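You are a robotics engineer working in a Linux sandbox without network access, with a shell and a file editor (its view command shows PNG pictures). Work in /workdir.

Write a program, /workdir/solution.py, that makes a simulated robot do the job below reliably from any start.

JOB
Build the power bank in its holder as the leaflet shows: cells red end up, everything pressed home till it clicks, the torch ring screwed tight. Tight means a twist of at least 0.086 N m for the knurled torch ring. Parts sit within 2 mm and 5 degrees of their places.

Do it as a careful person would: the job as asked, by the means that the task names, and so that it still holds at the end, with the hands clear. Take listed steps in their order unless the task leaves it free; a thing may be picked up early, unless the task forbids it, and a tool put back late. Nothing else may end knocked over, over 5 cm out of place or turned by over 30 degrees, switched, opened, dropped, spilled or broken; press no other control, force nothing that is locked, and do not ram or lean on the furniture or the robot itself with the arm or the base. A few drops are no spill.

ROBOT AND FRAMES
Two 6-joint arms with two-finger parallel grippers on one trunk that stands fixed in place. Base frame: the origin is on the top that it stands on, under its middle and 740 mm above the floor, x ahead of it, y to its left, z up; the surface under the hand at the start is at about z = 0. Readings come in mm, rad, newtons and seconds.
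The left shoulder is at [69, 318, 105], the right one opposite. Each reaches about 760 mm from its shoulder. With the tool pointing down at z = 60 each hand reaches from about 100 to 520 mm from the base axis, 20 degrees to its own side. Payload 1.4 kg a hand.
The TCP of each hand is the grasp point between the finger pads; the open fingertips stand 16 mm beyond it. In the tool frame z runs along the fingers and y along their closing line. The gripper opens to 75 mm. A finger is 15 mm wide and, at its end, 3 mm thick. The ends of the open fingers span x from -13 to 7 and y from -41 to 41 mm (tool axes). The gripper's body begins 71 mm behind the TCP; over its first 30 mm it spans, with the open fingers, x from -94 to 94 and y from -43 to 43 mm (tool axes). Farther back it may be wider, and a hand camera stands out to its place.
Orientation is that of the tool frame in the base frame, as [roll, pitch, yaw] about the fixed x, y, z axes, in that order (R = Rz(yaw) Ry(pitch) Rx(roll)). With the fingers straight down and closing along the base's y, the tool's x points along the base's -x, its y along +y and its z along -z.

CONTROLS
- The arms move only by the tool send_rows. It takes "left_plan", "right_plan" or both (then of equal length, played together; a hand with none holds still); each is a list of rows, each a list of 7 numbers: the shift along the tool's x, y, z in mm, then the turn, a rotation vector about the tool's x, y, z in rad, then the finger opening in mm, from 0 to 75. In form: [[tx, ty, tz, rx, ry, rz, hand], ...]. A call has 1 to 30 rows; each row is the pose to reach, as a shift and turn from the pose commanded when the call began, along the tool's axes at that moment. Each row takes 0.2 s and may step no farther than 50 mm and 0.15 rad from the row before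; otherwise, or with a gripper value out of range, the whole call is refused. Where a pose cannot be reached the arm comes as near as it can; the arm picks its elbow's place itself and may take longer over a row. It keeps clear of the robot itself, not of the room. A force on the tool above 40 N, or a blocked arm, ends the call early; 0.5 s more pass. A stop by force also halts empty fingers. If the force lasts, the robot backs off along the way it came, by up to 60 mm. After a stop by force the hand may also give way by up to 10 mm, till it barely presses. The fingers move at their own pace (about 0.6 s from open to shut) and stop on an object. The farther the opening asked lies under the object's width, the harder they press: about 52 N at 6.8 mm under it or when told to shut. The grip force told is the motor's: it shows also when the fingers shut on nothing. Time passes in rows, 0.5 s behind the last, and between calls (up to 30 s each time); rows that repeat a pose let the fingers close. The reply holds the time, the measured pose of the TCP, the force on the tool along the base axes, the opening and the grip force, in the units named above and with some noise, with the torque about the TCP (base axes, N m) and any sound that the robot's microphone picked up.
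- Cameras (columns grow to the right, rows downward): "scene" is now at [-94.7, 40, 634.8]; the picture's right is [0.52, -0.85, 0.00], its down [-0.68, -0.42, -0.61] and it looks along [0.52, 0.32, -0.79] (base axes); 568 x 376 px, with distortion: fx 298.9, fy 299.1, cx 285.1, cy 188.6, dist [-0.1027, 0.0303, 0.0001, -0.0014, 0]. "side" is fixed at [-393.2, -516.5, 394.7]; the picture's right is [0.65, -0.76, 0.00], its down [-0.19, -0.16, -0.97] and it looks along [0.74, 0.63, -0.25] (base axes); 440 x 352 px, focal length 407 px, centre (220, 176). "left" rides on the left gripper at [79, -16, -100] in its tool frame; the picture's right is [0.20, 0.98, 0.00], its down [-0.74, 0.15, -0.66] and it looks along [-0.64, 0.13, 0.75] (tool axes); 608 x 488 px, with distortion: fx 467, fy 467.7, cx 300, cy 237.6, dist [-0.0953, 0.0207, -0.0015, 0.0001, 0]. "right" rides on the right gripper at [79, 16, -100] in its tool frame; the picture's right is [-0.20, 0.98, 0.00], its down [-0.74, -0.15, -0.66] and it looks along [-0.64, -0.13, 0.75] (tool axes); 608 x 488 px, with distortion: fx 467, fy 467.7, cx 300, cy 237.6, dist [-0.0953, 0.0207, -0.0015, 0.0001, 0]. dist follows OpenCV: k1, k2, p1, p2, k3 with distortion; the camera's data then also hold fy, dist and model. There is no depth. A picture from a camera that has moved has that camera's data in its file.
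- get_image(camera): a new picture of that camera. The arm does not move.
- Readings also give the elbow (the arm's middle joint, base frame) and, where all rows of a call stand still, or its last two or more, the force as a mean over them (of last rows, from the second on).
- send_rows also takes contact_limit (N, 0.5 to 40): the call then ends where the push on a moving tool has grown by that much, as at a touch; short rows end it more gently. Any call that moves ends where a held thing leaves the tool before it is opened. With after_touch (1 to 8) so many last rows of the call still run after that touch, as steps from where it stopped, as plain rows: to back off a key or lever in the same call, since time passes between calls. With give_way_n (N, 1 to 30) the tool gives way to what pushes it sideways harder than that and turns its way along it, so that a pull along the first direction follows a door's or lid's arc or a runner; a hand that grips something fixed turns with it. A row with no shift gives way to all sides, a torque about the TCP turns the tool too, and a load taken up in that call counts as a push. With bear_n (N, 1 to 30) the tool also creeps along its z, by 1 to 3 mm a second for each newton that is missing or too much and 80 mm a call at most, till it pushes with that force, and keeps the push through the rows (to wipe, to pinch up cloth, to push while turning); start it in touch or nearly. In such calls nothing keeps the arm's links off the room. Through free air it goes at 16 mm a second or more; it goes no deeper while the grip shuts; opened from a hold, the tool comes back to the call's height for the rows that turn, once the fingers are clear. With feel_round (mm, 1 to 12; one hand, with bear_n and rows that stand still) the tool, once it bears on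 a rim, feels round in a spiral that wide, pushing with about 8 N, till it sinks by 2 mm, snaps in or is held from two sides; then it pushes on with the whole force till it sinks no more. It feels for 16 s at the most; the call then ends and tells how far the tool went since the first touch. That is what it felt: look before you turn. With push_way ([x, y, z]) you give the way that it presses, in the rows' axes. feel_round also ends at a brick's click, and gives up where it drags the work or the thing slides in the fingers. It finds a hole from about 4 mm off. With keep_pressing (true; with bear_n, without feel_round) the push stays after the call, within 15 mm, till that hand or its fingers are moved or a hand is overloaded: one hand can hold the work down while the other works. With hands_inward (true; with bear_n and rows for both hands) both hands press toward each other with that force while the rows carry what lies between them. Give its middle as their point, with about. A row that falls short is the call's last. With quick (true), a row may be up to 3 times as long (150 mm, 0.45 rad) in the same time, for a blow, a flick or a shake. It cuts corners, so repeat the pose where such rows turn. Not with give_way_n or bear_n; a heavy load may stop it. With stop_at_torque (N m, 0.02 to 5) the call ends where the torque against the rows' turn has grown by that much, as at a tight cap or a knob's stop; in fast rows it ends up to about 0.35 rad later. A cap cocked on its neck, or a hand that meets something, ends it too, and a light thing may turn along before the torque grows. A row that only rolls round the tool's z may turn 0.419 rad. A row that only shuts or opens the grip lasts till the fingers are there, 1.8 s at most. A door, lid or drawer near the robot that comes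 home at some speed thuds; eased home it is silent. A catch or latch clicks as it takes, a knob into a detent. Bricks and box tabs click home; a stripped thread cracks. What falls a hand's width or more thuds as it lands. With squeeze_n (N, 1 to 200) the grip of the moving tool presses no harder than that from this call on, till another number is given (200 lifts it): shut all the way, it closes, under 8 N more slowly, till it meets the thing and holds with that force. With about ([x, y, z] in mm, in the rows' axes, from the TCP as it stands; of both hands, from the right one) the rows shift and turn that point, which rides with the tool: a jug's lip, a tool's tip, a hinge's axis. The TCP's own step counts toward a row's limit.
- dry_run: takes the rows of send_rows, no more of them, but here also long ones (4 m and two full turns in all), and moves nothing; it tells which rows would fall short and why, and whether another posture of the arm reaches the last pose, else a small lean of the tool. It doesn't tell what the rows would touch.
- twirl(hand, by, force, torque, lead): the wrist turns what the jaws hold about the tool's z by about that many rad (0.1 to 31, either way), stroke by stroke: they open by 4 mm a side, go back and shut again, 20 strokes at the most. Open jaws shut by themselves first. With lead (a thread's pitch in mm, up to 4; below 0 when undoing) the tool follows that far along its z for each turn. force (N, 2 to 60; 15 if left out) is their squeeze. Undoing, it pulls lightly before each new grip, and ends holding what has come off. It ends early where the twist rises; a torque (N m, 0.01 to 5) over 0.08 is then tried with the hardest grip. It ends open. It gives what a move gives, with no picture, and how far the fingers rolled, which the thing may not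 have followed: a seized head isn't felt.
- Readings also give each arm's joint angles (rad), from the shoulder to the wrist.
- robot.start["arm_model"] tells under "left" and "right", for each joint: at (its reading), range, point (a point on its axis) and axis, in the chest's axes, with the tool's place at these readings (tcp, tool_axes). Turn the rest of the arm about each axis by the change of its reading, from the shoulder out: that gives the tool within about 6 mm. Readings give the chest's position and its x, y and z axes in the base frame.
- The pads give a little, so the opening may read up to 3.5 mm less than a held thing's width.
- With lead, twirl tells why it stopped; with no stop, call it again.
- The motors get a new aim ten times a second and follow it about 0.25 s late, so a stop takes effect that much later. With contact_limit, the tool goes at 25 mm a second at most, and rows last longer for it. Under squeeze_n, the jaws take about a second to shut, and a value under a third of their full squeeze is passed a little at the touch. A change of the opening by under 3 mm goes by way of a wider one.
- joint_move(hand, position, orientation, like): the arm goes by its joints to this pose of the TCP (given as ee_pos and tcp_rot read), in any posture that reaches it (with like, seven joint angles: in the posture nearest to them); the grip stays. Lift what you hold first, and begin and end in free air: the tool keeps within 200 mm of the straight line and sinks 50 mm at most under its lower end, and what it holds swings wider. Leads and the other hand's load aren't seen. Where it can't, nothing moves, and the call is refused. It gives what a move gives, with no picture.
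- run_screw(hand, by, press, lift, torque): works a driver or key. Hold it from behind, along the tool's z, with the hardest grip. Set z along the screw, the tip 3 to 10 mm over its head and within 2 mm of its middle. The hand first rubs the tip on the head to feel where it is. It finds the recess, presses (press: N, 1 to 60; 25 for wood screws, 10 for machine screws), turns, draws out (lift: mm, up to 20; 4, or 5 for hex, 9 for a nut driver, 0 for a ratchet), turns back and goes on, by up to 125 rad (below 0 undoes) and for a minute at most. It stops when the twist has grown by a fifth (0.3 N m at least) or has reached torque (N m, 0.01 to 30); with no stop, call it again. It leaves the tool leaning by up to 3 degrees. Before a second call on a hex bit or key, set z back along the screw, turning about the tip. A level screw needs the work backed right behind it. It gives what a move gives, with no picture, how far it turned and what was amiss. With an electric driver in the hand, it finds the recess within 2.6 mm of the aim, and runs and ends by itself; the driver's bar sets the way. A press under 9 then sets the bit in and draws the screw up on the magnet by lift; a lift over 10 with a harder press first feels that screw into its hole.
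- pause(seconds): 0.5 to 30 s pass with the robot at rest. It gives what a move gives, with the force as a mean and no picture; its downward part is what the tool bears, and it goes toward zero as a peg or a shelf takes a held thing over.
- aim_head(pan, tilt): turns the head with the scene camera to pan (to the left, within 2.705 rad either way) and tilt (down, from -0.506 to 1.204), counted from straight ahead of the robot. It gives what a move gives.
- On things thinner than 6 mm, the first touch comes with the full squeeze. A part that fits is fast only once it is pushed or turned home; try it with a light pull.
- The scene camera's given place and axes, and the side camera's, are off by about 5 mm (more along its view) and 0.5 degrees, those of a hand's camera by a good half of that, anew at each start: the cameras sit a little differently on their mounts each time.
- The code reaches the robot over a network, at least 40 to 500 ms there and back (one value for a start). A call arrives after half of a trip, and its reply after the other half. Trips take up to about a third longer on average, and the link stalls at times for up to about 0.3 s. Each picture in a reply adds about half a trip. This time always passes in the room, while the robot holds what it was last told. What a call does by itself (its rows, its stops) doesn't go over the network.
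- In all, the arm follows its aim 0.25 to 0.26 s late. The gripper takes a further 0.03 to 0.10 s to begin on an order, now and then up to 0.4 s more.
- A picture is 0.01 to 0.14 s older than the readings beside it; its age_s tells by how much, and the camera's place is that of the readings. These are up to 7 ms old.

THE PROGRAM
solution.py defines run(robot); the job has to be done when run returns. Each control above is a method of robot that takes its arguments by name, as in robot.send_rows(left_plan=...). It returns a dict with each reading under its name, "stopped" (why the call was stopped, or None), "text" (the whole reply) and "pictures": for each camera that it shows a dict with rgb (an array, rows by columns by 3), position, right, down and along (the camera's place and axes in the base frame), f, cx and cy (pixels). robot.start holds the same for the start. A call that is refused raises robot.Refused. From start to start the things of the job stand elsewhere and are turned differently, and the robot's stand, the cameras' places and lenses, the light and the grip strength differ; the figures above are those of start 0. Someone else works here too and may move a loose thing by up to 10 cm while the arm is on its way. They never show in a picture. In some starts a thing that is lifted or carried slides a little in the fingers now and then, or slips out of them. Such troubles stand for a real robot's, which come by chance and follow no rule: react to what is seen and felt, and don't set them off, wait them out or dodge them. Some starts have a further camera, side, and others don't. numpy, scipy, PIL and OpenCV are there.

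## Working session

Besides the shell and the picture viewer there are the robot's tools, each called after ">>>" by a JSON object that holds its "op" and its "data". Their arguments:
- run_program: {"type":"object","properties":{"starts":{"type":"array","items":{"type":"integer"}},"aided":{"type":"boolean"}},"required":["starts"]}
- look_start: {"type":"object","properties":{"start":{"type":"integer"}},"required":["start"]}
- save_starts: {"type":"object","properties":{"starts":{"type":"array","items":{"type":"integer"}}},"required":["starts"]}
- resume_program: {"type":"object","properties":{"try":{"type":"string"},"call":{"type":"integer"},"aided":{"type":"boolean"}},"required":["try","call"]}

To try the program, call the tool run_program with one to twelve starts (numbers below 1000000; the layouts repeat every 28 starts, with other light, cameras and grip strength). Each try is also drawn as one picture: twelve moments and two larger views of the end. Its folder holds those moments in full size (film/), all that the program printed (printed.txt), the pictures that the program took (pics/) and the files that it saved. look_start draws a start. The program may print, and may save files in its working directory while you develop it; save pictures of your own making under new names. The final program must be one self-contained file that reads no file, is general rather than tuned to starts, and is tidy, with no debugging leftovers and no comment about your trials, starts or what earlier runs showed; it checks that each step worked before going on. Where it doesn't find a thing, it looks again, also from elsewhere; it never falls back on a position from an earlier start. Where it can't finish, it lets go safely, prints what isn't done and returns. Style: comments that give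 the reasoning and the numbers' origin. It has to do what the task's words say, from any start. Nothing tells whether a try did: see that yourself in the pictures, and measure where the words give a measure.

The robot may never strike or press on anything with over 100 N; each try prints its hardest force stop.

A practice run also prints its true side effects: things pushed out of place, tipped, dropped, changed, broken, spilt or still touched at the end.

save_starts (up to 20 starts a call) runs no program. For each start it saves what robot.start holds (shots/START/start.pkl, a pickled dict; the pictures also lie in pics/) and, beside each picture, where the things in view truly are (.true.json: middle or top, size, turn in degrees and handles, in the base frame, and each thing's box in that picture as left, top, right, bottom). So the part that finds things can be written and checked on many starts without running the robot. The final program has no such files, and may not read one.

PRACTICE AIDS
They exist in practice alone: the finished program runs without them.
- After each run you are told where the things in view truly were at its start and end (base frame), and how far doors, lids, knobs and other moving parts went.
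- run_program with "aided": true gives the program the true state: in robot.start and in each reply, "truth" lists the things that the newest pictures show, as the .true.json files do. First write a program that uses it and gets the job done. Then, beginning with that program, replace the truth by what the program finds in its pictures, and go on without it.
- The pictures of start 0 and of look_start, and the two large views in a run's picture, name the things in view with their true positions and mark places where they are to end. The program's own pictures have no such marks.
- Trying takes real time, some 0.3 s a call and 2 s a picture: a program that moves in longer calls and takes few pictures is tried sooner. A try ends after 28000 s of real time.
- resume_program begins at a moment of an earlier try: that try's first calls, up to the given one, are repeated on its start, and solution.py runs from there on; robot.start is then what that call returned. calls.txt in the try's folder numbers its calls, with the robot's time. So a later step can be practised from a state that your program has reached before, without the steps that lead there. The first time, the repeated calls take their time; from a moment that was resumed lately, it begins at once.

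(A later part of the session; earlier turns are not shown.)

```bash
cd /workdir; cat src/10_kin.py src/45_move.py
```

```text
import collections
import functools
import itertools

import numpy as np
import cv2
from scipy.spatial.transform import Rotation

# ----------------------------------------------------------------------------
# Poses. A pose is a 4 x 4 matrix, in mm.
# ----------------------------------------------------------------------------
DEG = np.pi / 180


def shift(x=0.0, y=0.0, z=0.0):
    T = np.eye(4)
    T[:3, 3] = x, y, z
    return T


def turn(axis, angle):
    """A turn about x, y or z (axis 0, 1, 2)."""
    i, j = (axis + 1) % 3, (axis + 2) % 3
    T = np.eye(4)
    T[i, i] = T[j, j] = np.cos(angle)
    T[j, i] = np.sin(angle)
    T[i, j] = -T[j, i]
    return T


def from_vec(v):
    """The pose of a shift (first three numbers) and a rotation vector (last three)."""
    T = np.eye(4)
    T[:3, :3] = cv2.Rodrigues(np.array(v[3:6], float))[0]
    T[:3, 3] = v[:3]
    return T


def to_vec(T):
    return np.r_[T[:3, 3], Rotation.from_matrix(T[:3, :3]).as_rotvec()]


def inv(T):
    U = np.eye(4)
    U[:3, :3] = T[:3, :3].T
    U[:3, 3] = -T[:3, :3].T @ T[:3, 3]
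    return U


def apply(T, points):
    return np.asarray(points, float) @ T[:3, :3].T + T[:3, 3]


def flat(x, y, z=0.0, yaw=0.0):
    """The pose of a thing that lies level."""
    return shift(x, y, z) @ turn(2, yaw)


def apart(T, U):
    """The level distance between two poses."""
    return np.linalg.norm((T - U)[:2, 3])


def yaw_of(T):
    return np.arctan2(T[1, 0], T[0, 0])


def tilt_of(T):
    return np.arccos(np.clip(abs(T[2, 2]), 0, 1))


def wrap(angle, period=2 * np.pi):
    return (angle + period / 2) % period - period / 2


DOWN = np.diag([-1.0, 1.0, -1.0, 1.0])  # the tool, fingers down and closing along y

# ----------------------------------------------------------------------------
# The arm. Link lengths and joint ranges are those of robot.start["arm_model"].
# Joint angles here count from the posture with the upper arm upright, the
# forearm level and the fingers down, with the same signs for both arms.
# ----------------------------------------------------------------------------
ARM_BASE = {"left": np.array([60.0, 300.0, 105.0]), "right": np.array([60.0, -300.0, 105.0])}
JOINT_AXIS = (2, 1, 1, 1, 0, 2)
LINKS = (shift(20, 0, 0), shift(0, 0, 264), shift(245, 0, 60), shift(0, 0, -74), np.eye(4),
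         shift(-44, 0, -166.3) @ DOWN)
STRETCHED = -np.arctan2(245, 60)  # the elbow when it is straight
JOINT_LOW = np.array([-2.58, -1.535, STRETCHED + 0.2, -3.106, -1.535, -2.059])
JOINT_HIGH = np.array([2.58, 2.059, 1.483, -0.035, 1.535, 2.059])


def joint_frames(hand, q):
    """The frame behind each of the six joints, and last the tool's."""
    T = shift(*ARM_BASE[hand])
    frames = []
    for axis, angle, link in zip(JOINT_AXIS, q, LINKS):
        T = T @ turn(axis, angle)
        frames.append(T)
        T = T @ link
    return frames + [T]


def tool_at(hand, q):
    return joint_frames(hand, q)[-1]


def joints_for(hand, T):
    """The elbow-up joint angles for a tool pose, or None beyond the arm's length."""
    W = T @ inv(LINKS[5])
    p = W[:3, 3] - ARM_BASE[hand]
    q1 = np.arctan2(p[1], p[0])
    R = (turn(2, -q1) @ W)[:3, :3]
    pitch = np.arctan2(R[0, 2], R[2, 2])
    q5 = -np.arcsin(np.clip(R[1, 2], -1, 1))
    q6 = np.arctan2(R[1, 0], R[1, 1])
    r = np.hypot(p[0], p[1]) - 20 + 74 * np.sin(pitch)
    z = p[2] + 74 * np.cos(pitch)
    upper, fore = 264.0, np.hypot(245, 60)
    c = (r * r + z * z - upper ** 2 - fore ** 2) / (2 * upper * fore)
    if abs(c) > 0.985:
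        return None
    elbow = np.arccos(c)
    q2 = np.arctan2(r, z) - np.arctan2(fore * np.sin(elbow), upper + fore * c)
    q3 = elbow + STRETCHED
    return np.array([q1, q2, q3, pitch - q2 - q3, q5, q6])


def read_pose(reply, hand):
    T = shift(*reply[hand + "_ee_pos"])
    T[:3, :3] = Rotation.from_euler("xyz", reply[hand + "_tcp_rot"]).as_matrix()
    return T


def read_joints(reply, hand):
    a = reply[hand + "_joint angles"]
    s = 1 if hand == "left" else -1
    return np.array([-s * a[0], a[1], a[3] - np.pi / 2, a[4] - np.pi / 2, s * (a[5] - np.pi / 2), s * a[6]])



# ----------------------------------------------------------------------------
# Moving one arm.
# ----------------------------------------------------------------------------
TIP = shift(2, 0, 16.6)  # the fingers' lowest point, with which they press
PARKED = np.array([0, -50, 5, -60, 0, 0]) * DEG  # leaning back, out of the scene camera's view and the other arm's way
WRIST = shift(-44, 0, -240)  # the end of the forearm, in the tool's frame
# The gripper's body (as the task gives it), its camera and its wrist, as points in the tool's frame.
BODY = np.array([(x, y, z) for y in range(-44, 45, 11) for x, z in [(x, -71) for x in range(-94, 17, 11)]
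                 + [(-94, -86), (-94, -101), (16, -86), (30, -100), (45, -100), (58, -98), (70, -95), (82, -91), (94, -86), (105, -105), (75, -135)]]
                + [(-44 + 42 * np.cos(a), 42 * np.sin(a), z) for a in np.arange(16) * np.pi / 8 for z in (-120, -140, -165, -190)])


@functools.lru_cache(maxsize=None)
def hand_points(opening):
    """The body and the fingers at this opening, so densely that no cell fits between the points."""
    outline = np.vstack([FINGER[0], HEEL, FINGER[2:], FINGER[0] + (0, 14, 0), HEEL + (0, 3, 0), FINGER_ROOT])
    pairs = ((1, 0), (7, 6), (7, 3), (2, 4), (3, 4), (4, 5), (5, 10), (0, 9), (6, 10))
    points = np.vstack([np.linspace(outline[a], outline[b], 7) for a, b in pairs]) + (0, opening / 2, 0)
    return np.vstack([BODY, points, points * (1, -1, 1)])


class Trouble(Exception):
    """A step did not go as planned."""


class NotFound(Trouble):
    """A thing was sought everywhere in vain."""


class Arm:
    # How far a joint's aim has to lie beyond it before friction lets it follow (measured by stepping to and fro).
    STICK = np.array([0.45, 0.7, 0.6, 0.66, 0.62, 0.55]) * DEG
    # How far a motor reads ahead of its link while it pulls, as the hand's camera shows.
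    WIND_UP = np.array([0.14, 0, 0, 0.15, 0.11, 0.04]) * DEG
    STIFFNESS = np.array([90, 90, 90, 10, 10, 10])  # N m per rad, measured by pressing on the holder

    def __init__(self, robot, hand):
        self.robot, self.hand = robot, hand
        self.model = ArmModel(hand)
        self.clicked = False  # whether a part was heard to snap home
        self.aim = None  # the joints of the commanded pose
        self.astray = True  # whether the commanded pose is only roughly known, as after a stop
        self.read(robot.start)
        self.opening = OPEN
        self.aloft_opening = None  # a height, and the opening that the fingers are to take when they get there
        self.lags = []  # of each free move: the joints, the way each went last, and how far it stayed behind its aim
        self.local = np.eye(4)  # what the last pictures of the work add to the model
        self.sure = None  # the inverse covariance of that
        self.thing, self.held, self.girth = None, None, 0  # what the fingers hold, its pose in the tool's frame, and its width there
        self.view = None  # the last picture of that, with it masked

    def read(self, reply, swung=0):
        """Takes the joints from both their own readings and the tool's, which are rounded apart.
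        swung is the way in which the first joint has just been turned."""
        self.reply = reply
        q = read_joints(reply, self.hand)
        tool, J = jacobian(self.hand, q)
        JW = J.T @ spread(0.18, 0.18, 0.18, 0.04, 0.04, 0.04)
        q += np.linalg.solve(JW @ J + np.eye(6) / (0.04 * DEG) ** 2, JW @ to_vec(inv(tool) @ read_pose(reply, self.hand)))
        if not self.astray:
            q -= self.WIND_UP * np.r_[swung, np.tanh((self.aim - q)[1:] / (0.5 * DEG))]
            if not swung:  # its motor bears no weight and wanders in the play, while the arm stays put
                q[0] = np.clip(self.q[0], q[0] - 0.25 * DEG, q[0] + 0.25 * DEG)
        self.q = q
        self.width = reply[self.hand + "_grip_width"]
        self.clicked |= any(word in str(reply.get("heard")) for word in ("snap", "click"))

    @property
    def pose(self):
        return self.local @ self.model.tool(self.q)

    @property
    def load(self):
        """The hand and what it holds, as points in the tool's frame."""
        return np.vstack([hand_points(self.opening)] + ([apply(self.held, self.thing.kind.corners)] if self.thing else []))

    @property
    def lowest(self):
        """The height of the lowest of those points."""
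        return apply(self.pose, self.load)[:, 2].min()

    def friction(self, q):
        """For each joint near the posture q: the lead of its aim that makes up for its weight, and the lead that
        overcomes its friction. Fitted to the moves so far, near and recent ones counting most."""
        if not self.lags:
            return np.zeros(6), self.STICK
        at, way, lag = np.array(self.lags[-80:]).transpose(1, 0, 2)
        near = 0.02 + np.exp(-(((at - q) / [1.5, 0.25, 0.25, 0.3, 0.3, 0.6]) ** 2).sum(1) / 2)
        weight = (near * 0.96 ** np.arange(len(near))[::-1])[:, None] * abs(way)
        n, cross = weight.sum(0), (weight * way).sum(0)
        a, b = (weight * (lag - way * self.STICK)).sum(0), (weight * (way * lag - self.STICK)).sum(0)
        det = (n + 0.3) * (n + 1) - cross ** 2
        return (a * (n + 1) - b * cross) / det, self.STICK + (b * (n + 0.3) - a * cross) / det

    def room(self, T):
        return self.model.rooms(inv(self.local) @ T).min()

    def joints(self, T):
        if self.room(T) < 0.015:
            raise Trouble("a pose is out of reach")
        return self.model.joints(inv(self.local) @ T)

    def learn_aim(self, rise=0.0):
        """Rows count from the commanded pose, which is not told; a joint_move to where the tool is sets it."""
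        T = shift(z=rise) @ tool_at(self.hand, self.q + self.friction(self.q)[0])
        self.read(self.robot.joint_move(hand=self.hand, position=T[:3, 3].tolist(),
                                        orientation=Rotation.from_matrix(T[:3, :3]).as_euler("xyz").tolist(),
                                        like=list(self.reply[self.hand + "_joint angles"])))
        self.aim, self.astray = joints_for(self.hand, T), False

    def rows(self, aims):
        origin, rows, last = inv(tool_at(self.hand, self.aim)), [], np.zeros(3)
        for q in aims:
            v = to_vec(origin @ tool_at(self.hand, q))
            beyond = v[3:] * (1 - 2 * np.pi / max(np.linalg.norm(v[3:]), 1e-9))  # the same turn, counted past a half turn
            last = v[3:] if np.linalg.norm(last) < 2 else min(v[3:], beyond, key=lambda w: np.linalg.norm(w - last))
            rows.append([*v[:3].tolist(), *last.tolist(), float(self.opening)])
        return {self.hand + "_plan": rows}

    def send(self, aims, swung=0, **options):
        """Plays joint aims, one a row."""
        for first in range(0, len(aims), 30):
            plan = self.rows(aims[first:first + 30])
            for q, row in zip(aims[first:], *plan.values()):
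                if self.aloft_opening and (self.model.tool(q) @ TIP)[2, 3] > self.aloft_opening[0]:
                    self.opening, self.aloft_opening = self.aloft_opening[1], None
                row[6] = float(self.opening)
            reply = self.robot.send_rows(**plan, **options)
            self.aim = aims[first:first + 30][-1]
            self.read(reply, swung)
            stopped = reply["stopped"] or next((key for key in reply if "out of reach" in key), None)
            if stopped:
                self.aim, self.astray = self.q, True
                raise Trouble("the arm was stopped: " + str(stopped))

    def allows(self, path, then=()):
        """Whether the robot, which keeps clear of itself, would follow this path and then take these postures."""
        picked = np.unique(np.linspace(0, len(path) - 1, 22).round().astype(int))
        try:
            return not any("fall short" in key for key in self.robot.dry_run(**self.rows([path[i] for i in picked] + list(then))))
        except self.robot.Refused:
            return False

    def steps(self, a, path, pace=1.0):
        """Splits a path of joint angles into rows; at pace 1 they keep under the limits of 50 mm and 0.15 rad
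        by what the friction's lead may add. Nor do the shoulder and the elbow turn faster than that."""
        rows = []
        for b in path:
            poses = [tool_at(self.hand, a + (b - a) * t) for t in np.linspace(0, 1, 7)]
            moves = np.array([to_vec(inv(T) @ U) for T, U in zip(poses, poses[1:])])
            longest = max(np.linalg.norm(moves[:, :3], axis=1).max() / 44, np.linalg.norm(moves[:, 3:], axis=1).max() / 0.135)
            count = int(max(6 * longest, abs(b - a)[1:3].max() / 0.135) / pace) + 1
            rows += [a + (b - a) * i / count for i in range(1, count + 1)]
            a = b
        return rows

    def follow(self, path, pace=1.0, free=True, bear=0.0):
        """Moves through a list of joint readings, each joint's aim leading it by what its friction takes.
        free says that the tool touches nothing, so that the friction can be learnt from the move;
        bear is a force with which the fingertips press down meanwhile. Gives how far each joint fell short."""
        rows = np.array(self.steps(self.q, path, pace))
        moves = np.diff(np.vstack([self.q, rows]), axis=0)
        ways = np.sign(moves) * (abs(moves) > 1e-4)
        for before, way in zip(ways, ways[1:]):  # a joint that has arrived keeps half its lead, so its play stays taken up
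            way += 0.5 * np.sign(before) * (way == 0)
        rest, stick = self.friction(rows[-1])
        slack = rows + rest + ([bear * self.per_newton(q, TIP) for q in rows] if bear else 0)
        aims = list(slack + ways * stick)
        if abs(moves[-1]).max() > 0.03:  # ease out, lest the arm overshoot
            aims.insert(-1, aims[-1] - 0.25 * moves[-1])
        if len(aims) == 1:  # the robot ignores steps under a millimetre, so take a run-up within the friction
            aims.insert(0, slack[0] - moves[0] - 0.3 * ways[0] * stick)
        last = aims[-1]
        aims += [last] * 2 + [slack[-1] + 0.45 * np.sign(ways[-1]) * stick]  # wait for the arm, then slacken so that it cannot creep
        self.send(self.steps(self.aim, aims, 1.09), np.sign(ways[-1, 0]))
        off = (tool_at(self.hand, self.q) - tool_at(self.hand, rows[-1]))[:3, 3]
        if free and self.lowest < 125 and np.linalg.norm([*off[:2], max(off[2], 0)]) > 11:  # in free air it ends within 8 mm
            raise Trouble("something is in the hand's way")
        if free:
            self.lags.append((self.q, np.trunc(ways[-1]), last - np.clip(self.q, rows[-1] - 0.6 * DEG, rows[-1] + 0.6 * DEG)))
        LOG[-1][3]['follow'] = (rows[-1], self.q, moves[-1], last - rows[-1], self.hand, free)  #D
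        return rows[-1] - self.q

    def straight(self, *poses, **options):
        """Moves along straight lines through these true poses."""
        path, T = [], self.pose
        for U in poses:
            v = to_vec(inv(T) @ U)
            count = int(np.linalg.norm(v[:3]) / 20) + 1
            path += [self.joints(T @ from_vec(v * i / count)) for i in range(1, count + 1)]
            T = U
        self.follow(path, **options)

    def outward(self, T):
        """The level way from the arm's base to the tool, and the distance."""
        way = (T[:3, 3] - ARM_BASE[self.hand]) * (1, 1, 0)
        return way / np.linalg.norm(way), np.linalg.norm(way)

    def bearing(self, T):
        """The yaw of that way."""
        return np.arctan2(*self.outward(T)[0][1::-1])

    def leaning(self, T, pivot=None):
        """The joints for a pose on the way. Where the arm cannot hold it, the fingers lean outward till it can:
        about a pivot that rides on the tool, or else so that the wrist keeps its distance from the arm's base."""
        way = self.outward(T @ WRIST)[0]
        lean = from_vec([0, 0, 0, *np.cross(way, (0, 0, 2 * DEG))])
        for _ in range(40):
            if self.model.rooms(T)[1:4].min() > 0.05:
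                return np.clip(self.model.joints(T), JOINT_LOW + 0.03, JOINT_HIGH - 0.03)
            centre = shift(*(T if pivot is None else T @ pivot)[:3, 3])
            T = centre @ lean @ inv(centre) @ T
            if pivot is None:
                T = shift(*way * np.clip(170 - self.outward(T @ WRIST)[1], 0, 12)) @ T
        raise Trouble("a pose on the way is out of reach")

    def aloft(self, q, height, load):
        """The joints q, raised if need be till the hand and its load (points in the tool's frame) clear this height."""
        for _ in range(3):
            T = self.model.tool(q)
            rise = height - apply(T, load)[:, 2].min()
            if rise > 1:
                q = self.leaning(shift(z=rise) @ T)
        return q

    def way_up(self, q, height, load, swing):
        """Straight up from q, or slanting outward from under the arm's shoulder. Before a swing the hand also comes
        within 400 mm of its base, where it passes what stands at the back of the table."""
        low = apply(self.model.tool(q), load)[:, 2].min()
        path = [q]
        for z in np.linspace(low, height, int(max(height - low, 0) / 22) + 2)[1:] if low < height - 1 else ():
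            T = self.model.tool(path[-1])
            way, reach = self.outward(T)
            path.append(self.aloft(self.leaning(shift(*way * 12) @ T) if reach < 108 else path[-1], z, load))
        path += path[-1:] * 2 * (len(path) > 1)  # the arm trails its aim, and would cut the corner
        T = self.model.tool(path[-1])
        way, reach = self.outward(T)
        if swing and low < height + 100 and reach > 400:
            path += [self.aloft(self.leaning(shift(*way * (400 - reach) * t) @ T), height + 20, load) for t in (0.5, 1)]
        return path

    def rise(self, height, pace):
        """Goes up till the hand and its load clear this height. Next to the robot it may have to slant outward on the way."""
        T, left = self.model.tool(self.q), height - self.lowest
        if left > 1:
            way, rises = self.outward(T)[0], np.linspace(0, left, int(left / 14) + 2)[1:]
            for slant in (0, 0.3, 0.6, 1, 1.6, 0):
                path = [self.leaning(shift(*way * slant * max(0, z - 8)) @ shift(z=z) @ T) for z in rises]
                if self.outward(T)[1] > 350 or self.allows(path):
                    break
            self.follow(path, pace, free=False)

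    def route(self, goal, height, start=None):
        """A path to the joints goal: up, across above this height, and down."""
        start, load = self.q if start is None else start, self.load
        swing = apart(self.model.tool(goal), self.model.tool(start)) > 80
        up, down = self.way_up(start, height, load, swing), self.way_up(goal, height, load, swing)
        across = [self.aloft(q, height, load) for q in self.steps(up[-1], [down[-1]], 0.9)]
        return up[1:] + across + down[-2::-1]

    def clear_route(self, goal, height, then=()):
        """A path to the joints goal that the robot allows, as well as the postures after it; else None.
        Where the robot itself is in the way, the wrist turns straight ahead of the arm."""
        path = self.route(goal, height)
        if self.allows(path, then):
            return path
        ends = [self.aloft(q, height + 70 * (self.thing is not None), TIP[None, :3, 3]) for q in (self.q, goal)]
        if max(abs(q[0]) for q in ends) > 0.7:
            ends = [np.r_[np.clip(q[0], -0.7, 0.7), q[1:]] for q in ends]
            path = self.route(ends[0], height) + self.route(ends[1], height, ends[0]) + self.route(goal, height, ends[1])
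            if self.allows(path, then):
                return path
        return None

    def can_reach(self, postures, opening, height):
        before, self.opening = self.opening, opening
        path = self.clear_route(postures[0], height, postures[1:])
        self.opening = before
        return path is not None

    def travel(self, goal, height, opening=None):
        """Goes to the joints goal, and sets the fingers to an opening once they are up. Tells whether there was a way."""
        path = self.clear_route(goal, height)
        if path:
            self.local, self.sure = np.eye(4), None
            self.aloft_opening = None if opening is None else (height - 12, opening)
            self.follow(path)
        return bool(path)

    def above(self, T, height):
        """The joints from which the shoulder alone lowers the tool by that height to the pose T."""
        return self.joints(T) - np.eye(6)[1] * height / (self.outward(T)[1] - 20)

    def need(self, point, goal):
        """What the shoulder and the wrist's joints must do to bring a frame that rides on the tool to goal (place and yaw),
        and how far off it lands (x, y, yaw) by the shoulder alone."""
        level = inv(goal) @ shift(*goal[:3, 3])
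        q, free, kept = self.q.copy(), [1, 3, 4, 5], [0, 1, 2, 5]
        for _ in range(3):
            at = self.model.tool(q) @ point @ level
            J = self.model.slopes(q, at)[kept, 6:12]
            q[free] += np.linalg.solve(J[:, free], to_vec(inv(self.local @ at) @ goal @ level)[kept])
        return q - self.q, (J[:, 3:] @ (q - self.q)[3:])[[0, 1, 3]]

    def nudge(self, need, **options):
        """Moves some joints a little, while friction holds the others still."""
        self.follow([self.q + need], 0.12, **options)

    def line_up(self, point, goal, within, yaw_within):
        """Trims the wrist till the shoulder alone would bring the point to its goal."""
        for tries in range(5):
            need, off = self.need(point, goal)
            if np.hypot(*off[:2]) < within + 0.06 * tries and abs(off[2]) < yaw_within:
                break
            self.nudge(np.where(abs(need) > [9, 9, 9, within / 450, within / 320, 0.7 * yaw_within], need, 0))
        log(" lined", tries, off * [1, 1, 57.3])  #D

    def lower(self, point, goal, within=0.4, tries=1, **options):
        """Lowers the point to its goal's height by the shoulder alone, which keeps it on a known arc."""
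        for _ in range(tries):
            self.nudge(self.need(point, goal)[0] * np.eye(6)[1], **options)
            if abs((self.pose @ point)[2, 3] - goal[2, 3]) < within:
                break

    def per_newton(self, q, point):
        """How far each joint's aim has to lie beyond it for a point of the tool to press straight down with 1 N."""
        return -self.model.slopes(q, shift(*(self.model.tool(q) @ point)[:3, 3]))[2, 6:12] / 1000 / self.STIFFNESS

    def push(self, force, point, travel):
        """Presses straight down with a point of the tool, which is expected to sink by travel, and eases off to 2 N.
        Each joint's aim is set beyond it by just what gives its share of the force, so that the soft wrist
        neither folds nor shoves sideways."""
        end = self.joints(shift(z=-max(travel, 0)) @ self.pose)
        rest, stick = self.friction(end)
        lead = rest + stick * np.clip((end - self.q) / (0.5 * DEG), -1, 1)
        per_newton = self.per_newton(end, point)
        aims = [self.q + lead + t * (end - self.q + force * per_newton) for t in np.arange(1, 6) / 5]
        aims += [aims[-1]] * 3 + [end + rest + f * per_newton for f in (force / 2, 2)]
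        self.send(self.steps(self.aim, aims))

    def touch_down(self, poses, force=0):
        """Goes down through these poses till the tool stays 3.5 mm above one, and eases off to this force there."""
        for T in poses:
            self.straight(T, pace=0.12, free=False)
            log("  down", (self.pose - T)[:3, 3])  #D
            if (self.pose - T)[2, 3] > 3.5:
                break
        self.push(force, TIP, 0)

    def twist(self, torque):
        """Twists clockwise with this torque (N m), by setting the last joint's aim just so far beyond it.
        Gives what is left of the torque once the joint has followed as far as it can."""
        rest, stick = self.friction(self.q)
        start, lead = self.q + rest, np.eye(6)[5] * (torque / self.STIFFNESS[5] + np.sign(torque) * stick[5])
        self.send([start - share * lead for share in (0.3, 0.6, 1, 1, 1)])
        return torque - self.STIFFNESS[5] * (start - rest - self.q)[5]

    def grip(self, opening, **options):
        self.opening = opening
        self.send([self.aim], **options)

    def let_go(self, wider):
        self.thing = None
        self.grip(self.girth + wider)

    def look(self):
        """A picture of the hand's camera, placed by the model, with the fingers masked."""
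        picture = Picture(self.robot.get_image(camera=self.hand)["pictures"][self.hand])
        picture.pose = self.pose @ self.model.mount
        picture.clear[round(0.83 * picture.height):] = False  # the gripper's rails
        for side in ((1, 1, 1), (1, -1, 1)):
            corners = (np.vstack([FINGER, FINGER_ROOT]) + (0, self.width / 2, 0)) * side
            for piece in ([0, 1, 2, 3, 4], [0, 4, 5, 6, 7, 8]):
                blot(picture, apply(inv(self.model.mount), corners[piece]), 4)
        return picture
```

```bash
cd /workdir; cat src/30_parts.py | head -150; cat t53.py; cat off.py; cat t16.py; cat mk.sh; cat dev/near.py; cat dev/base.py; cat dev/full.py
```

```text
# ----------------------------------------------------------------------------
# The things. Each one's frame lies in the middle of its underside, with x along its length.
# Sizes were measured in the hand cameras' pictures, with the cells' pitch of 21 mm as the scale.
# ----------------------------------------------------------------------------
ANY, BRIGHT = np.zeros(3), np.ones(3) / 3
BLUE, RED, GREEN = np.array([-1.0, 0, 1]), np.array([1.0, -1, 0]), np.array([-0.7, 1, -0.3])
GRID = [(21.0 * i, 10.5 * j) for j in (-1, 1) for i in range(-2, 3)]
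HOLDER_TOP = 12.0
TOPPLED = shift(z=9) @ turn(1, 90 * DEG) @ shift(z=-32.5)  # a cell that lies with its red end along x


def rectangle(x, y, z, length, width, colour, count):
    return [line((*a + (x, y), z), (*b + (x, y), z), (*out, 0), colour, max(2, round(count * np.linalg.norm(b - a) / length)))
            for a, b, out, _ in sides(length, width, 0.8)]


def can_sides(eye, radius, low, high, colour, count):
    """The two lines along which the eye grazes an upright cylinder."""
    if np.hypot(*eye[:2]) < 1.5 * radius:
        return []
    toward, aside = np.arctan2(eye[1], eye[0]), np.arccos(radius / np.hypot(*eye[:2]))
    outs = [np.array([np.cos(a), np.sin(a), 0]) for a in (toward - aside, toward + aside)]
    return [line(radius * out + (0, 0, low), radius * out + (0, 0, high), out, colour, count) for out in outs]


def holder_edges(eye):
    """The white plate, its four screws and the black foot with its rim."""
    top = HOLDER_TOP
    edges = box_outline(eye, 149.85, 80.08, None, top, 6, 2 * BRIGHT + BLUE)
    edges += box_outline(eye, 116.6, 53.8, top, None, 4, -BRIGHT)
    for a, b, out, count in sides(111.2, 48.2, 3):
        if (a - eye[:2]) @ out > 0.62 * (eye[2] - top):
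            edges.append(line((*a, top + 6.24), (*b, top + 6.24), (*out, 0), -BRIGHT, count))
    for a, b, out, count in sides(116.6, 53.8, 4):
        if 0 < (a - eye[:2]) @ out < 0.3 * (eye[2] - top):
            edges.append(line((*a, top), (*b, top), (*out, 0), -BRIGHT, count))
    return np.vstack(edges + [circle(x, y, top + 2.58, 1.8, -2 * BRIGHT, 10) for x in (-66.93, 66.93) for y in (-29.97, 29.97)])


def blue_edges(eye):
    return np.vstack(box_outline(eye, 106.1, 43.15, 0, 2, 2, 1.5 * BLUE) + [circle(x, y, 2, 6, -1.5 * BLUE, 12) for x, y in GRID])


def grey_edges(eye):
    """The outline and the far half of each hole's rim, behind which the shaded wall shows."""
    holes = [circle(x, y, 10, 9.3, -4 * BRIGHT, 12, np.arctan2(y - eye[1], x - eye[0]), 3.0) for x, y in GRID]
    return np.vstack(box_outline(eye, 106.8, 44, 0, 10, 2, ANY) + holes)


def orange_edges(eye):
    return np.vstack(box_outline(eye, 106.8, 43.8, 0, 10, 3, -1.5 * BLUE) + [circle(x, y, 10, 4, BLUE, 12) for x, y in GRID])


def red_edges(eye):
    strips = [edge for y in (-10.5, 10.5) for edge in rectangle(0, y, 2, 92.35, 6.3, -1.5 * RED, 16)]
    return np.vstack(box_outline(eye, 99.6, 37.55, 0, 2, 2, 1.5 * RED) + strips)


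def board_edges(eye):
    """The green plate, its lamp and its two chips, less what its two sockets hide."""
    edges = box_outline(eye, 97.7, 35.7, 4.4, 6, 2, 2 * GREEN) + [circle(0, 0, 6.5, 3.1, BRIGHT, 12)]
    for at in np.array([(18, 9, 0), (-18, -9, 0)]):
        edges += [edge[1::len(edge) // 4] + np.r_[at, np.zeros(9)] for edge in box_outline(eye - at, 9, 9, 6, 7.5, 1, -2 * GREEN)]
    edges = np.vstack(edges)
    for x in (-40, 40):
        edges = edges[~hidden(eye, edges[:, :3], (x - 4.5, -8, 6), (x + 4.5, 8, 15))]
    return edges


def sleeve_outline(eye):
    """The outline, with the two upright corners that the eye grazes."""
    edges = box_outline(eye, 115.7, 52.7, 0, 80, 4, 1.5 * BLUE)
    for way in np.array([(-1, -1), (-1, 1), (1, -1), (1, 1)]):
        if (eye[:2] * way > (57.85, 26.35)).sum() == 1:
            corner = np.r_[way * (55.85, 24.35), np.zeros(10)]
            grazed = sorted(can_sides(eye - corner[:3], 2, 3, 77, 1.5 * BLUE, 16), key=lambda edge: edge[0, 6:8] @ way)
            edges += [edge + corner for edge in grazed[1:]]
    return np.vstack(edges)


def sleeve_edges(eye):
    """A side that is seen at a flat angle mirrors the table: it is hardly blue, but still darker."""
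    edges = sleeve_outline(eye)
    edges[(edges[:, 2] < 79) & (((eye - edges[:, :3]) * edges[:, 6:9]).sum(1) < 0.3 * np.linalg.norm(eye)), 9:] -= BRIGHT
    return edges


def held_sleeve_edges(eye):
    """In the hand little of the outline shows, but the lower rim does, through the sleeve."""
    rim = np.vstack(rectangle(0, 0, 0, 112, 49, BRIGHT - 1.5 * BLUE, 30))
    mouth = rim[:, :2] + (eye[:2] - rim[:, :2]) * 80 / eye[2]
    return np.vstack([sleeve_outline(eye), rim[(abs(mouth) < (55, 23.5)).all(1)]])


def cover_edges(eye):
    """The outline, the windows for the sockets and the neck's bore."""
    windows = [edge for x in (-40.1, 40.1) for edge in rectangle(x, 0, 10.6, 8.5, 15.9, ANY, 3)]
    return np.vstack(box_outline(eye, 116, 52.75, 6.6, 10.6, 5, ANY) + windows + [circle(0, 0, 18, 10.06, -3 * BRIGHT, 32)])


def reflector_edges(eye):
    """Both sides of the rim; the rest mirrors the room. From afar the rim is bright, and the lens blurs it to some 3 pixels.
    Near by it may mirror the dark hand, and the hole for the lamp shows through it."""
    if np.linalg.norm(eye) > 190:
        half = max(0.7, np.linalg.norm(eye) / 330)
        return np.vstack([circle(0, 0, 10, 9.32 + half, 4 * BRIGHT, 32), circle(0, 0, 10, 9.32 - half, -4 * BRIGHT, 32)])
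    hole = circle(0, 0, 2, 2.9, ANY, 16)
    mouth = hole[:, :2] + (eye[:2] - hole[:, :2]) * 8 / (eye[2] - 2)
    return np.vstack([circle(0, 0, 10, 9.85, ANY, 32), circle(0, 0, 10, 8.8, ANY, 32), hole[np.hypot(*mouth.T) < 8.6]])


def seated_reflector_edges(eye):
    """In the dark neck only the rim's outer side shows."""
    return circle(0, 0, 10, 9.75, 3 * BRIGHT, 32)


def ring_edges(eye):
    toward = np.arctan2(eye[1], eye[0])
    return np.vstack([circle(0, 0, 12, 15.7, 1.5 * RED, 24, toward + np.pi, 3.0), circle(0, 0, 0, 15.7, 1.5 * RED, 20, toward, 2.4),
                      circle(0, 0, 12, 8.8, -1.5 * RED, 20, toward, 3.4)] + can_sides(eye, 15.7, 1, 11, 1.5 * RED, 4))


def cell_top_edges(eye):
    """The white disc in its thin green rim, whose colour is lost from afar."""
    return circle(0, 0, 64, 7.42, -2.5 * GREEN + BRIGHT * (np.linalg.norm(eye) > 280), 32)


def cell_edges(eye):
    """The top and the red band. The glossy sides mirror the room, so they only serve to tell a cell from afar."""
    toward, edges = np.arctan2(eye[1], eye[0]), [cell_top_edges(eye)]
    if np.hypot(*eye[:2]) > 9 + 0.25 * (eye[2] - 64):
        edges.append(circle(0, 0, 54.57, 8.83, RED, 12, toward, 1.9))
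        edges += can_sides(eye, 8.7, 20, 40, 4 * GREEN, 10) if np.linalg.norm(eye) > 280 else [circle(0, 0, 62.22, 8.83, -RED, 12, toward, 2)]
    return np.vstack(edges)


def held_cell_edges(eye):
    """In the air the cell's foot shows too, and tells how it hangs."""
    return np.vstack([cell_edges(eye), circle(0, 0, 0, 9, 4 * GREEN, 24, np.arctan2(eye[1], eye[0]), 2.6)])


def rack_edges(eye):
    holes = [circle(x, 0, 18, 9.74, -2 * BRIGHT, 8, np.arctan2(eye[1], eye[0] - x), 3.0) for x in range(-80, 81, 40)]
    return np.vstack(box_outline(eye, 199.8, 30.4, None, 18, 4, 2 * BRIGHT + BLUE) + box_outline(eye, 199.8, 30.4, 0, None, 4, ANY) + holes)


class Kind:
    """A kind of thing: its edges, its size, how high over its underside the fingertips take it,
from t16 import *
import re
def load(run,kind):
  b=setup(f'runs/{run}/things.pkl');arm=b.arms[0];txt=open(f'runs/{run}/log.txt').read()
  arm.model.set(np.array(re.search(r'errors left \[(.*?)\]',txt)[1].split(),float)*arm.model.SIGMA)
  th=b.known(kind)[0];order=[s.kind for s in STEPS];k=order.index(kind)
  b.seen=[t for t in b.seen if t.kind not in order[:k]];b.built=[Thing(s.kind,shift(z=s.seat)) for s in STEPS[:k]]
  v=np.array(re.search('=== '+kind.name+r' t.*?inspect True \[(.*?)\]',txt,re.S)[1].split(),float);th.pose=from_vec(v*[1,1,1,DEG,DEG,DEG]);print(run,v,arm.outward(th.pose)[1],tilt_of(th.pose)/DEG)
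  return b,arm,th
if __name__=='__main__':
 for run in sys.argv[1:]:
  b,arm,th=load(run,BOARD);spots=b.turnings(th.kind,b.free_spots(th.kind)[:20]);o=[]
  for c,h,s,w,*_ in holds(th,True):
    for y in (0,np.pi):
      T=th.pose@turn(2,y)@h
      o.append((round(arm.room(T),2),round(arm.room(shift(z=15)@T),2),round(arm.room(shift(*8*arm.outward(T)[0])@shift(z=15)@T),2),'w',w,'c',round(c,1),'j',arm.model.rooms(T).argmin(),'body',apply(T,BODY)[:,2].min().round(),'gap',b.clearance(apply(T,hand_points(w+9)),b.obstacles(th)).round(1),'end',np.round(min(b.end_cost(arm,g,h,w,b.obstacles(th)) for g in spots),1) if arm.room(T)>-0.2 else 0))
  for l in sorted(o,reverse=True)[:6]: print(*l)
import glob
for _f in sorted(glob.glob('/workdir/'+__import__('os').environ.get('SRC','src')+'/*.py'))+['/workdir/dev/base.py']: exec(compile(open(_f).read(),_f,'exec'))
from mont import *
from scipy.optimize import least_squares
log=print
def getlog(run): return pickle.load(open(glob.glob(f'/workdir/runs/{run}')[0]+'/log.pkl','rb'))
def topic(v):
    p=Picture.__new__(Picture);p.rgb=v['rgb'] if 'rgb' in v else cv2.imdecode(v['jpg'],1)[:,:,::-1].copy();p.height,p.width=p.rgb.shape[:2];p.focal,p.centre,p.dist,p.pose=v['focal'],v['centre'],v['dist'],v['pose']
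    p.smooth=cv2.GaussianBlur(p.rgb.astype(np.float32),(0,0),0.7);p.clear=(np.unpackbits(v['clear']).reshape(p.height,p.width) if 'rgb' in v else cv2.imdecode(v['clear'],0))>0;p.v=v;return p
def pics(run,tag=None): return [topic(v) for v in getlog(run)[1] if tag is None or v['tag'].startswith(tag)]
def draw(p,shape,T,fit=None,sc=2,size=None,crop=True):
    uv=p.project(apply(T,shape(inv(T)[:3,3])[:,:3]))
    lo=np.clip(uv.min(0)-15,0,[p.width-10,p.height-10]);hi=np.clip(uv.max(0)+15,lo+10,[p.width,p.height])
    if not crop: lo=np.zeros(2);hi=np.array([p.width,p.height])
    if size: sc=size/(hi-lo).max()
    im=p.rgb[:,:,::-1].copy();im[~p.clear]=im[~p.clear]*0.7+[40,0,0]
    im=cv2.resize(im,None,fx=sc,fy=sc,interpolation=cv2.INTER_CUBIC)
    for u in uv: cv2.circle(im,tuple(np.rint(((u+.5)*sc-.5)*16).astype(int).tolist()),16,(255,0,255),-1,cv2.LINE_AA,4)
    if fit is not None and fit.count:
        for u in p.project(apply(T,fit.points)): cv2.circle(im,tuple(np.rint(((u+.5)*sc-.5)*16).astype(int).tolist()),16,(0,255,255),-1,cv2.LINE_AA,4)
    lo=lo*sc;hi=hi*sc
    return im[int(lo[1]):int(hi[1]),int(lo[0]):int(hi[0])][::-1,::-1].copy()
_s=open('/workdir/shapes_dev.py').read();exec(_s[_s.index('def shapefit'):])

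class Mock:
    """kinematic stand-in for checking the code's flow"""
    Refused=ValueError
    def __init__(s,n=0):
        s.start=pickle.load(open(f'/workdir/shots/{n}/start.pkl','rb'));s.r={k:v for k,v in s.start.items() if k not in('pictures','arm_model','text')};s.n=0;s.rows=0
    def put(s,h,T,like=None):
        q=least_squares(lambda q:to_vec(inv(T)@tool_at(h,q))*[1,1,1,200,200,200],read_joints(s.r,h)).x;g=1 if h=='left' else -1
        if (q<JOINT_LOW).any() or (q>JOINT_HIGH).any(): print('LIMIT',q/DEG)
        s.r[h+'_ee_pos']=T[:3,3];s.r[h+'_tcp_rot']=Rotation.from_matrix(T[:3,:3]).as_euler('xyz');s.r[h+'_joint angles']=[-g*q[0],q[1],0,q[2]+np.pi/2,q[3]+np.pi/2,g*q[4]+np.pi/2,g*q[5]]
    def joint_move(s,hand,position,orientation,like):
        s.put(hand,read_pose({'a_ee_pos':position,'a_tcp_rot':orientation},'a'));return dict(s.r,stopped=None)
    def send_rows(s,**k):
        h='left' if 'left_plan' in k else 'right';T=P=read_pose(s.r,h)
        for r in k[h+'_plan']:
            U=T@from_vec(r);v=to_vec(inv(P)@U);P=U;s.rows+=1
            if np.linalg.norm(v[:3])>50 or np.linalg.norm(v[3:])>.15: print('REFUSED',v)
            s.put(h,U)
        return dict(s.r,stopped=None)
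    def get_image(s,camera): return {'pictures':s.start['pictures']}
    def aim_head(s,**k): return {}
    def dry_run(s,**k): return {}
def bench(H,cls=None):
    b=(cls or Bench)(Rec(Mock()))
    for arm in b.arms: arm.learn_aim(15);b.lenses[arm]=arm.look()
    b.calibration=Calibration([a.model for a in b.arms],H);b.arms.sort(key=lambda a:a.outward(H)[1]);return b
from off import *
import sys
def setup(f):
    H,th=pickle.load(open(f,'rb'));b=bench(H,Job);b.seen=[Thing(next(k for k in KINDS if k.name==n),T) for n,T in th]
    if b.arms[1].outward(H)[1]>540: del b.arms[1]
    b.busy=b.arms[0];b.survey=lambda *a:0;b.take_stock();return b
def G(th,g): return f"{g.cost:.0f}{g.arm.hand[0]}"+(f"/p{np.arctan2(g.hold[0,2],-g.hold[2,2])/DEG:.0f}" if g.cost>2 else '')
if __name__=='__main__':
 for f in sys.argv[1:]:
    b=setup(f);o=[];t=time.time()
    for step in STEPS:
        pl=b.places(step);goals=[b.holder@p@shift(z=step.entries[0]-step.seat) for p in pl]
        op=[(th,b.grips(th,goals)) for th in b.known(step.kind)];op.sort(key=lambda p:p[1][0].cost if p[1] else 50)
        if op:
            th,g=op[0]
            if g: o.append(f"{step.kind.name[:3]}:{G(th,g[0])}")
            else:
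                sp=b.free_spots(th.kind);sp=list(itertools.islice((s for s in sp[:150] if any(g.cost<6 for g in b.grips(Thing(th.kind,s),goals,ignored=th))),5 if th.kind.round else 20));g=b.grips(th,b.turnings(th.kind,sp),True)
                o.append(f"{step.kind.name[:3].upper()}({th.pose[0,3]:.0f},{th.pose[1,3]:.0f};{yaw_of(th.pose)/DEG:.0f}) spots {len(sp)} "+(G(th,g[0]) if g else f'NONE rake {b.rake(th)}'))
            b.seen.remove(th)
        else: o.append('MISSING '+step.kind.name)
        b.built.append(Thing(step.kind,pl[0]))
    print(f[-22:-4],vec(b.holder)[:2].round(),round(time.time()-t),' '.join(o))
#!/bin/bash
cat src/*.py dev/base.py "$@" > solution.py
CAP=480
def main(robot):
    j=Job(robot);j.find_holder();j.take_stock();pickle.dump((j.holder, [(t.kind.name, t.pose) for t in j.things]), open('things.pkl', 'wb'))
    G=lambda s:[j.holder@p for p in j.turnings(s.kind,[shift(z=s.entries[0])])]
    def attempt(name,f,*a):
        log('===',name,'t',max(a.reply['clock'] for a in j.arms),'call',robot.n)
        try: j.persist(f,*a)
        except (Trouble,robot.Refused): log('TROUBLE: GAVE UP');j.recover()
    def cycle(s): j.fetch(s.kind,G(s));j.recover()
    def drop(s):
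        arm=j.fetch(s.kind,G(s)).arm;T=arm.pose@arm.held;way=T[:3,1]*np.sign(T[:3,1]@(blue-T[:3,3]))
        arm.follow([arm.leaning(shift(*22*way)@shift(z=-10)@arm.pose)],0.3);log('DROP');arm.grip(arm.girth+6);arm.grip(0);j.recover()
    blue=j.known(BLUE_PLATE)[0].pose[:3,3];refl=j.known(REFLECTOR)[0]
    if refl.pose[1,3]<325:
        attempt('board',j.shift_aside,j.known(BOARD)[0],None)
        if not np.allclose(robot.start['left_ee_pos'],POS13,atol=0.5): attempt('look',j.inspect,refl,j.arms[0],0.6);attempt('rake',j.rake,refl)
        attempt('refl',cycle,STEPS[-2])
    else:
        attempt('refl',cycle,STEPS[-2])
    attempt('red drop',drop,STEPS[-6]);attempt('red',cycle,STEPS[-6])
POS13= [398.7, 294.8, 114.4]


import pickle,os,time,traceback
cv2.setNumThreads(1)
np.set_printoptions(precision=2,suppress=True,linewidth=250)
CAP=1900;LOG=[];VIEWS=[]
def log(*a):
    with open('log.txt','a') as f: print(*a,file=f)
def vec(T): return to_vec(T)*[1,1,1,1/DEG,1/DEG,1/DEG]
class Rec:
    def __init__(s,robot,n0=0): s.r=robot;s.start=robot.start;s.Refused=robot.Refused;s.n=n0
    def __getstate__(s): return {'n':s.n}
    def __setstate__(s,d): s.__dict__.update(d)
    def __getattr__(s,n):
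        if n.startswith('__'): raise AttributeError(n)
        def f(**k):
            r=getattr(s.r,n)(**k);s.n+=1
            LOG.append((s.n,n,{a:b for a,b in k.items() if 'plan' not in a},{a:b for a,b in r.items() if a not in('pictures','text')}))
            ex={a:b for a,b in r.items() if not a.startswith(('left_','right_','chest','head','stops so')) and a not in('pictures','text','truth','clock','taken') and 'joints allow' not in a and b}
            if ex: log('   #',s.n,n,str(ex)[:330])
            if r.get('clock',0)>CAP: raise RuntimeError('time cap')
            return r
        return f
def keep(arm,p,tag,**k):
    if not hasattr(p,'jpg'): p.jpg=cv2.imencode('.jpg',p.rgb[:,:,::-1],[cv2.IMWRITE_JPEG_QUALITY,96,cv2.IMWRITE_JPEG_SAMPLING_FACTOR,cv2.IMWRITE_JPEG_SAMPLING_FACTOR_444])[1]
    VIEWS.append(dict(tag=tag,n=arm.robot.n,jpg=p.jpg,focal=p.focal,centre=p.centre,dist=p.dist,pose=p.pose,clear=cv2.imencode('.png',p.clear.astype(np.uint8))[1],q=arm.q,width=arm.width,hand=arm.hand,mount=arm.model.mount,**k))
def truly(T,kind):
    for l in LOG[::-1]:
        if l[1]=='get_image': return [(t['centre'],t['yaw'],t['tilt']) for t in l[3].get('truth',[]) if {'cover':'top','cell':'lithium'}.get(kind.name,kind.name) in t['name'] and np.linalg.norm(np.array(t['centre'][:2])-T[:2,3])<(14 if kind is CELL else 60)]
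def run(robot):
    import sys,types
    m=types.ModuleType('sol');m.__dict__.update(globals());sys.modules['sol']=m
    for v in list(globals().values()):
        if isinstance(v,(type,types.FunctionType)) and v.__module__==__name__: v.__module__='sol'
    t=time.time()
    try: main(Rec(robot))
    except Exception: log(traceback.format_exc());print(traceback.format_exc()[-300:])
    finally: log('end',len(LOG),'calls',round(time.time()-t),'s, cpu',round(time.process_time()));pickle.dump((LOG,VIEWS),open('log.pkl','wb'))
def main(robot):
    Job(robot).work()
```

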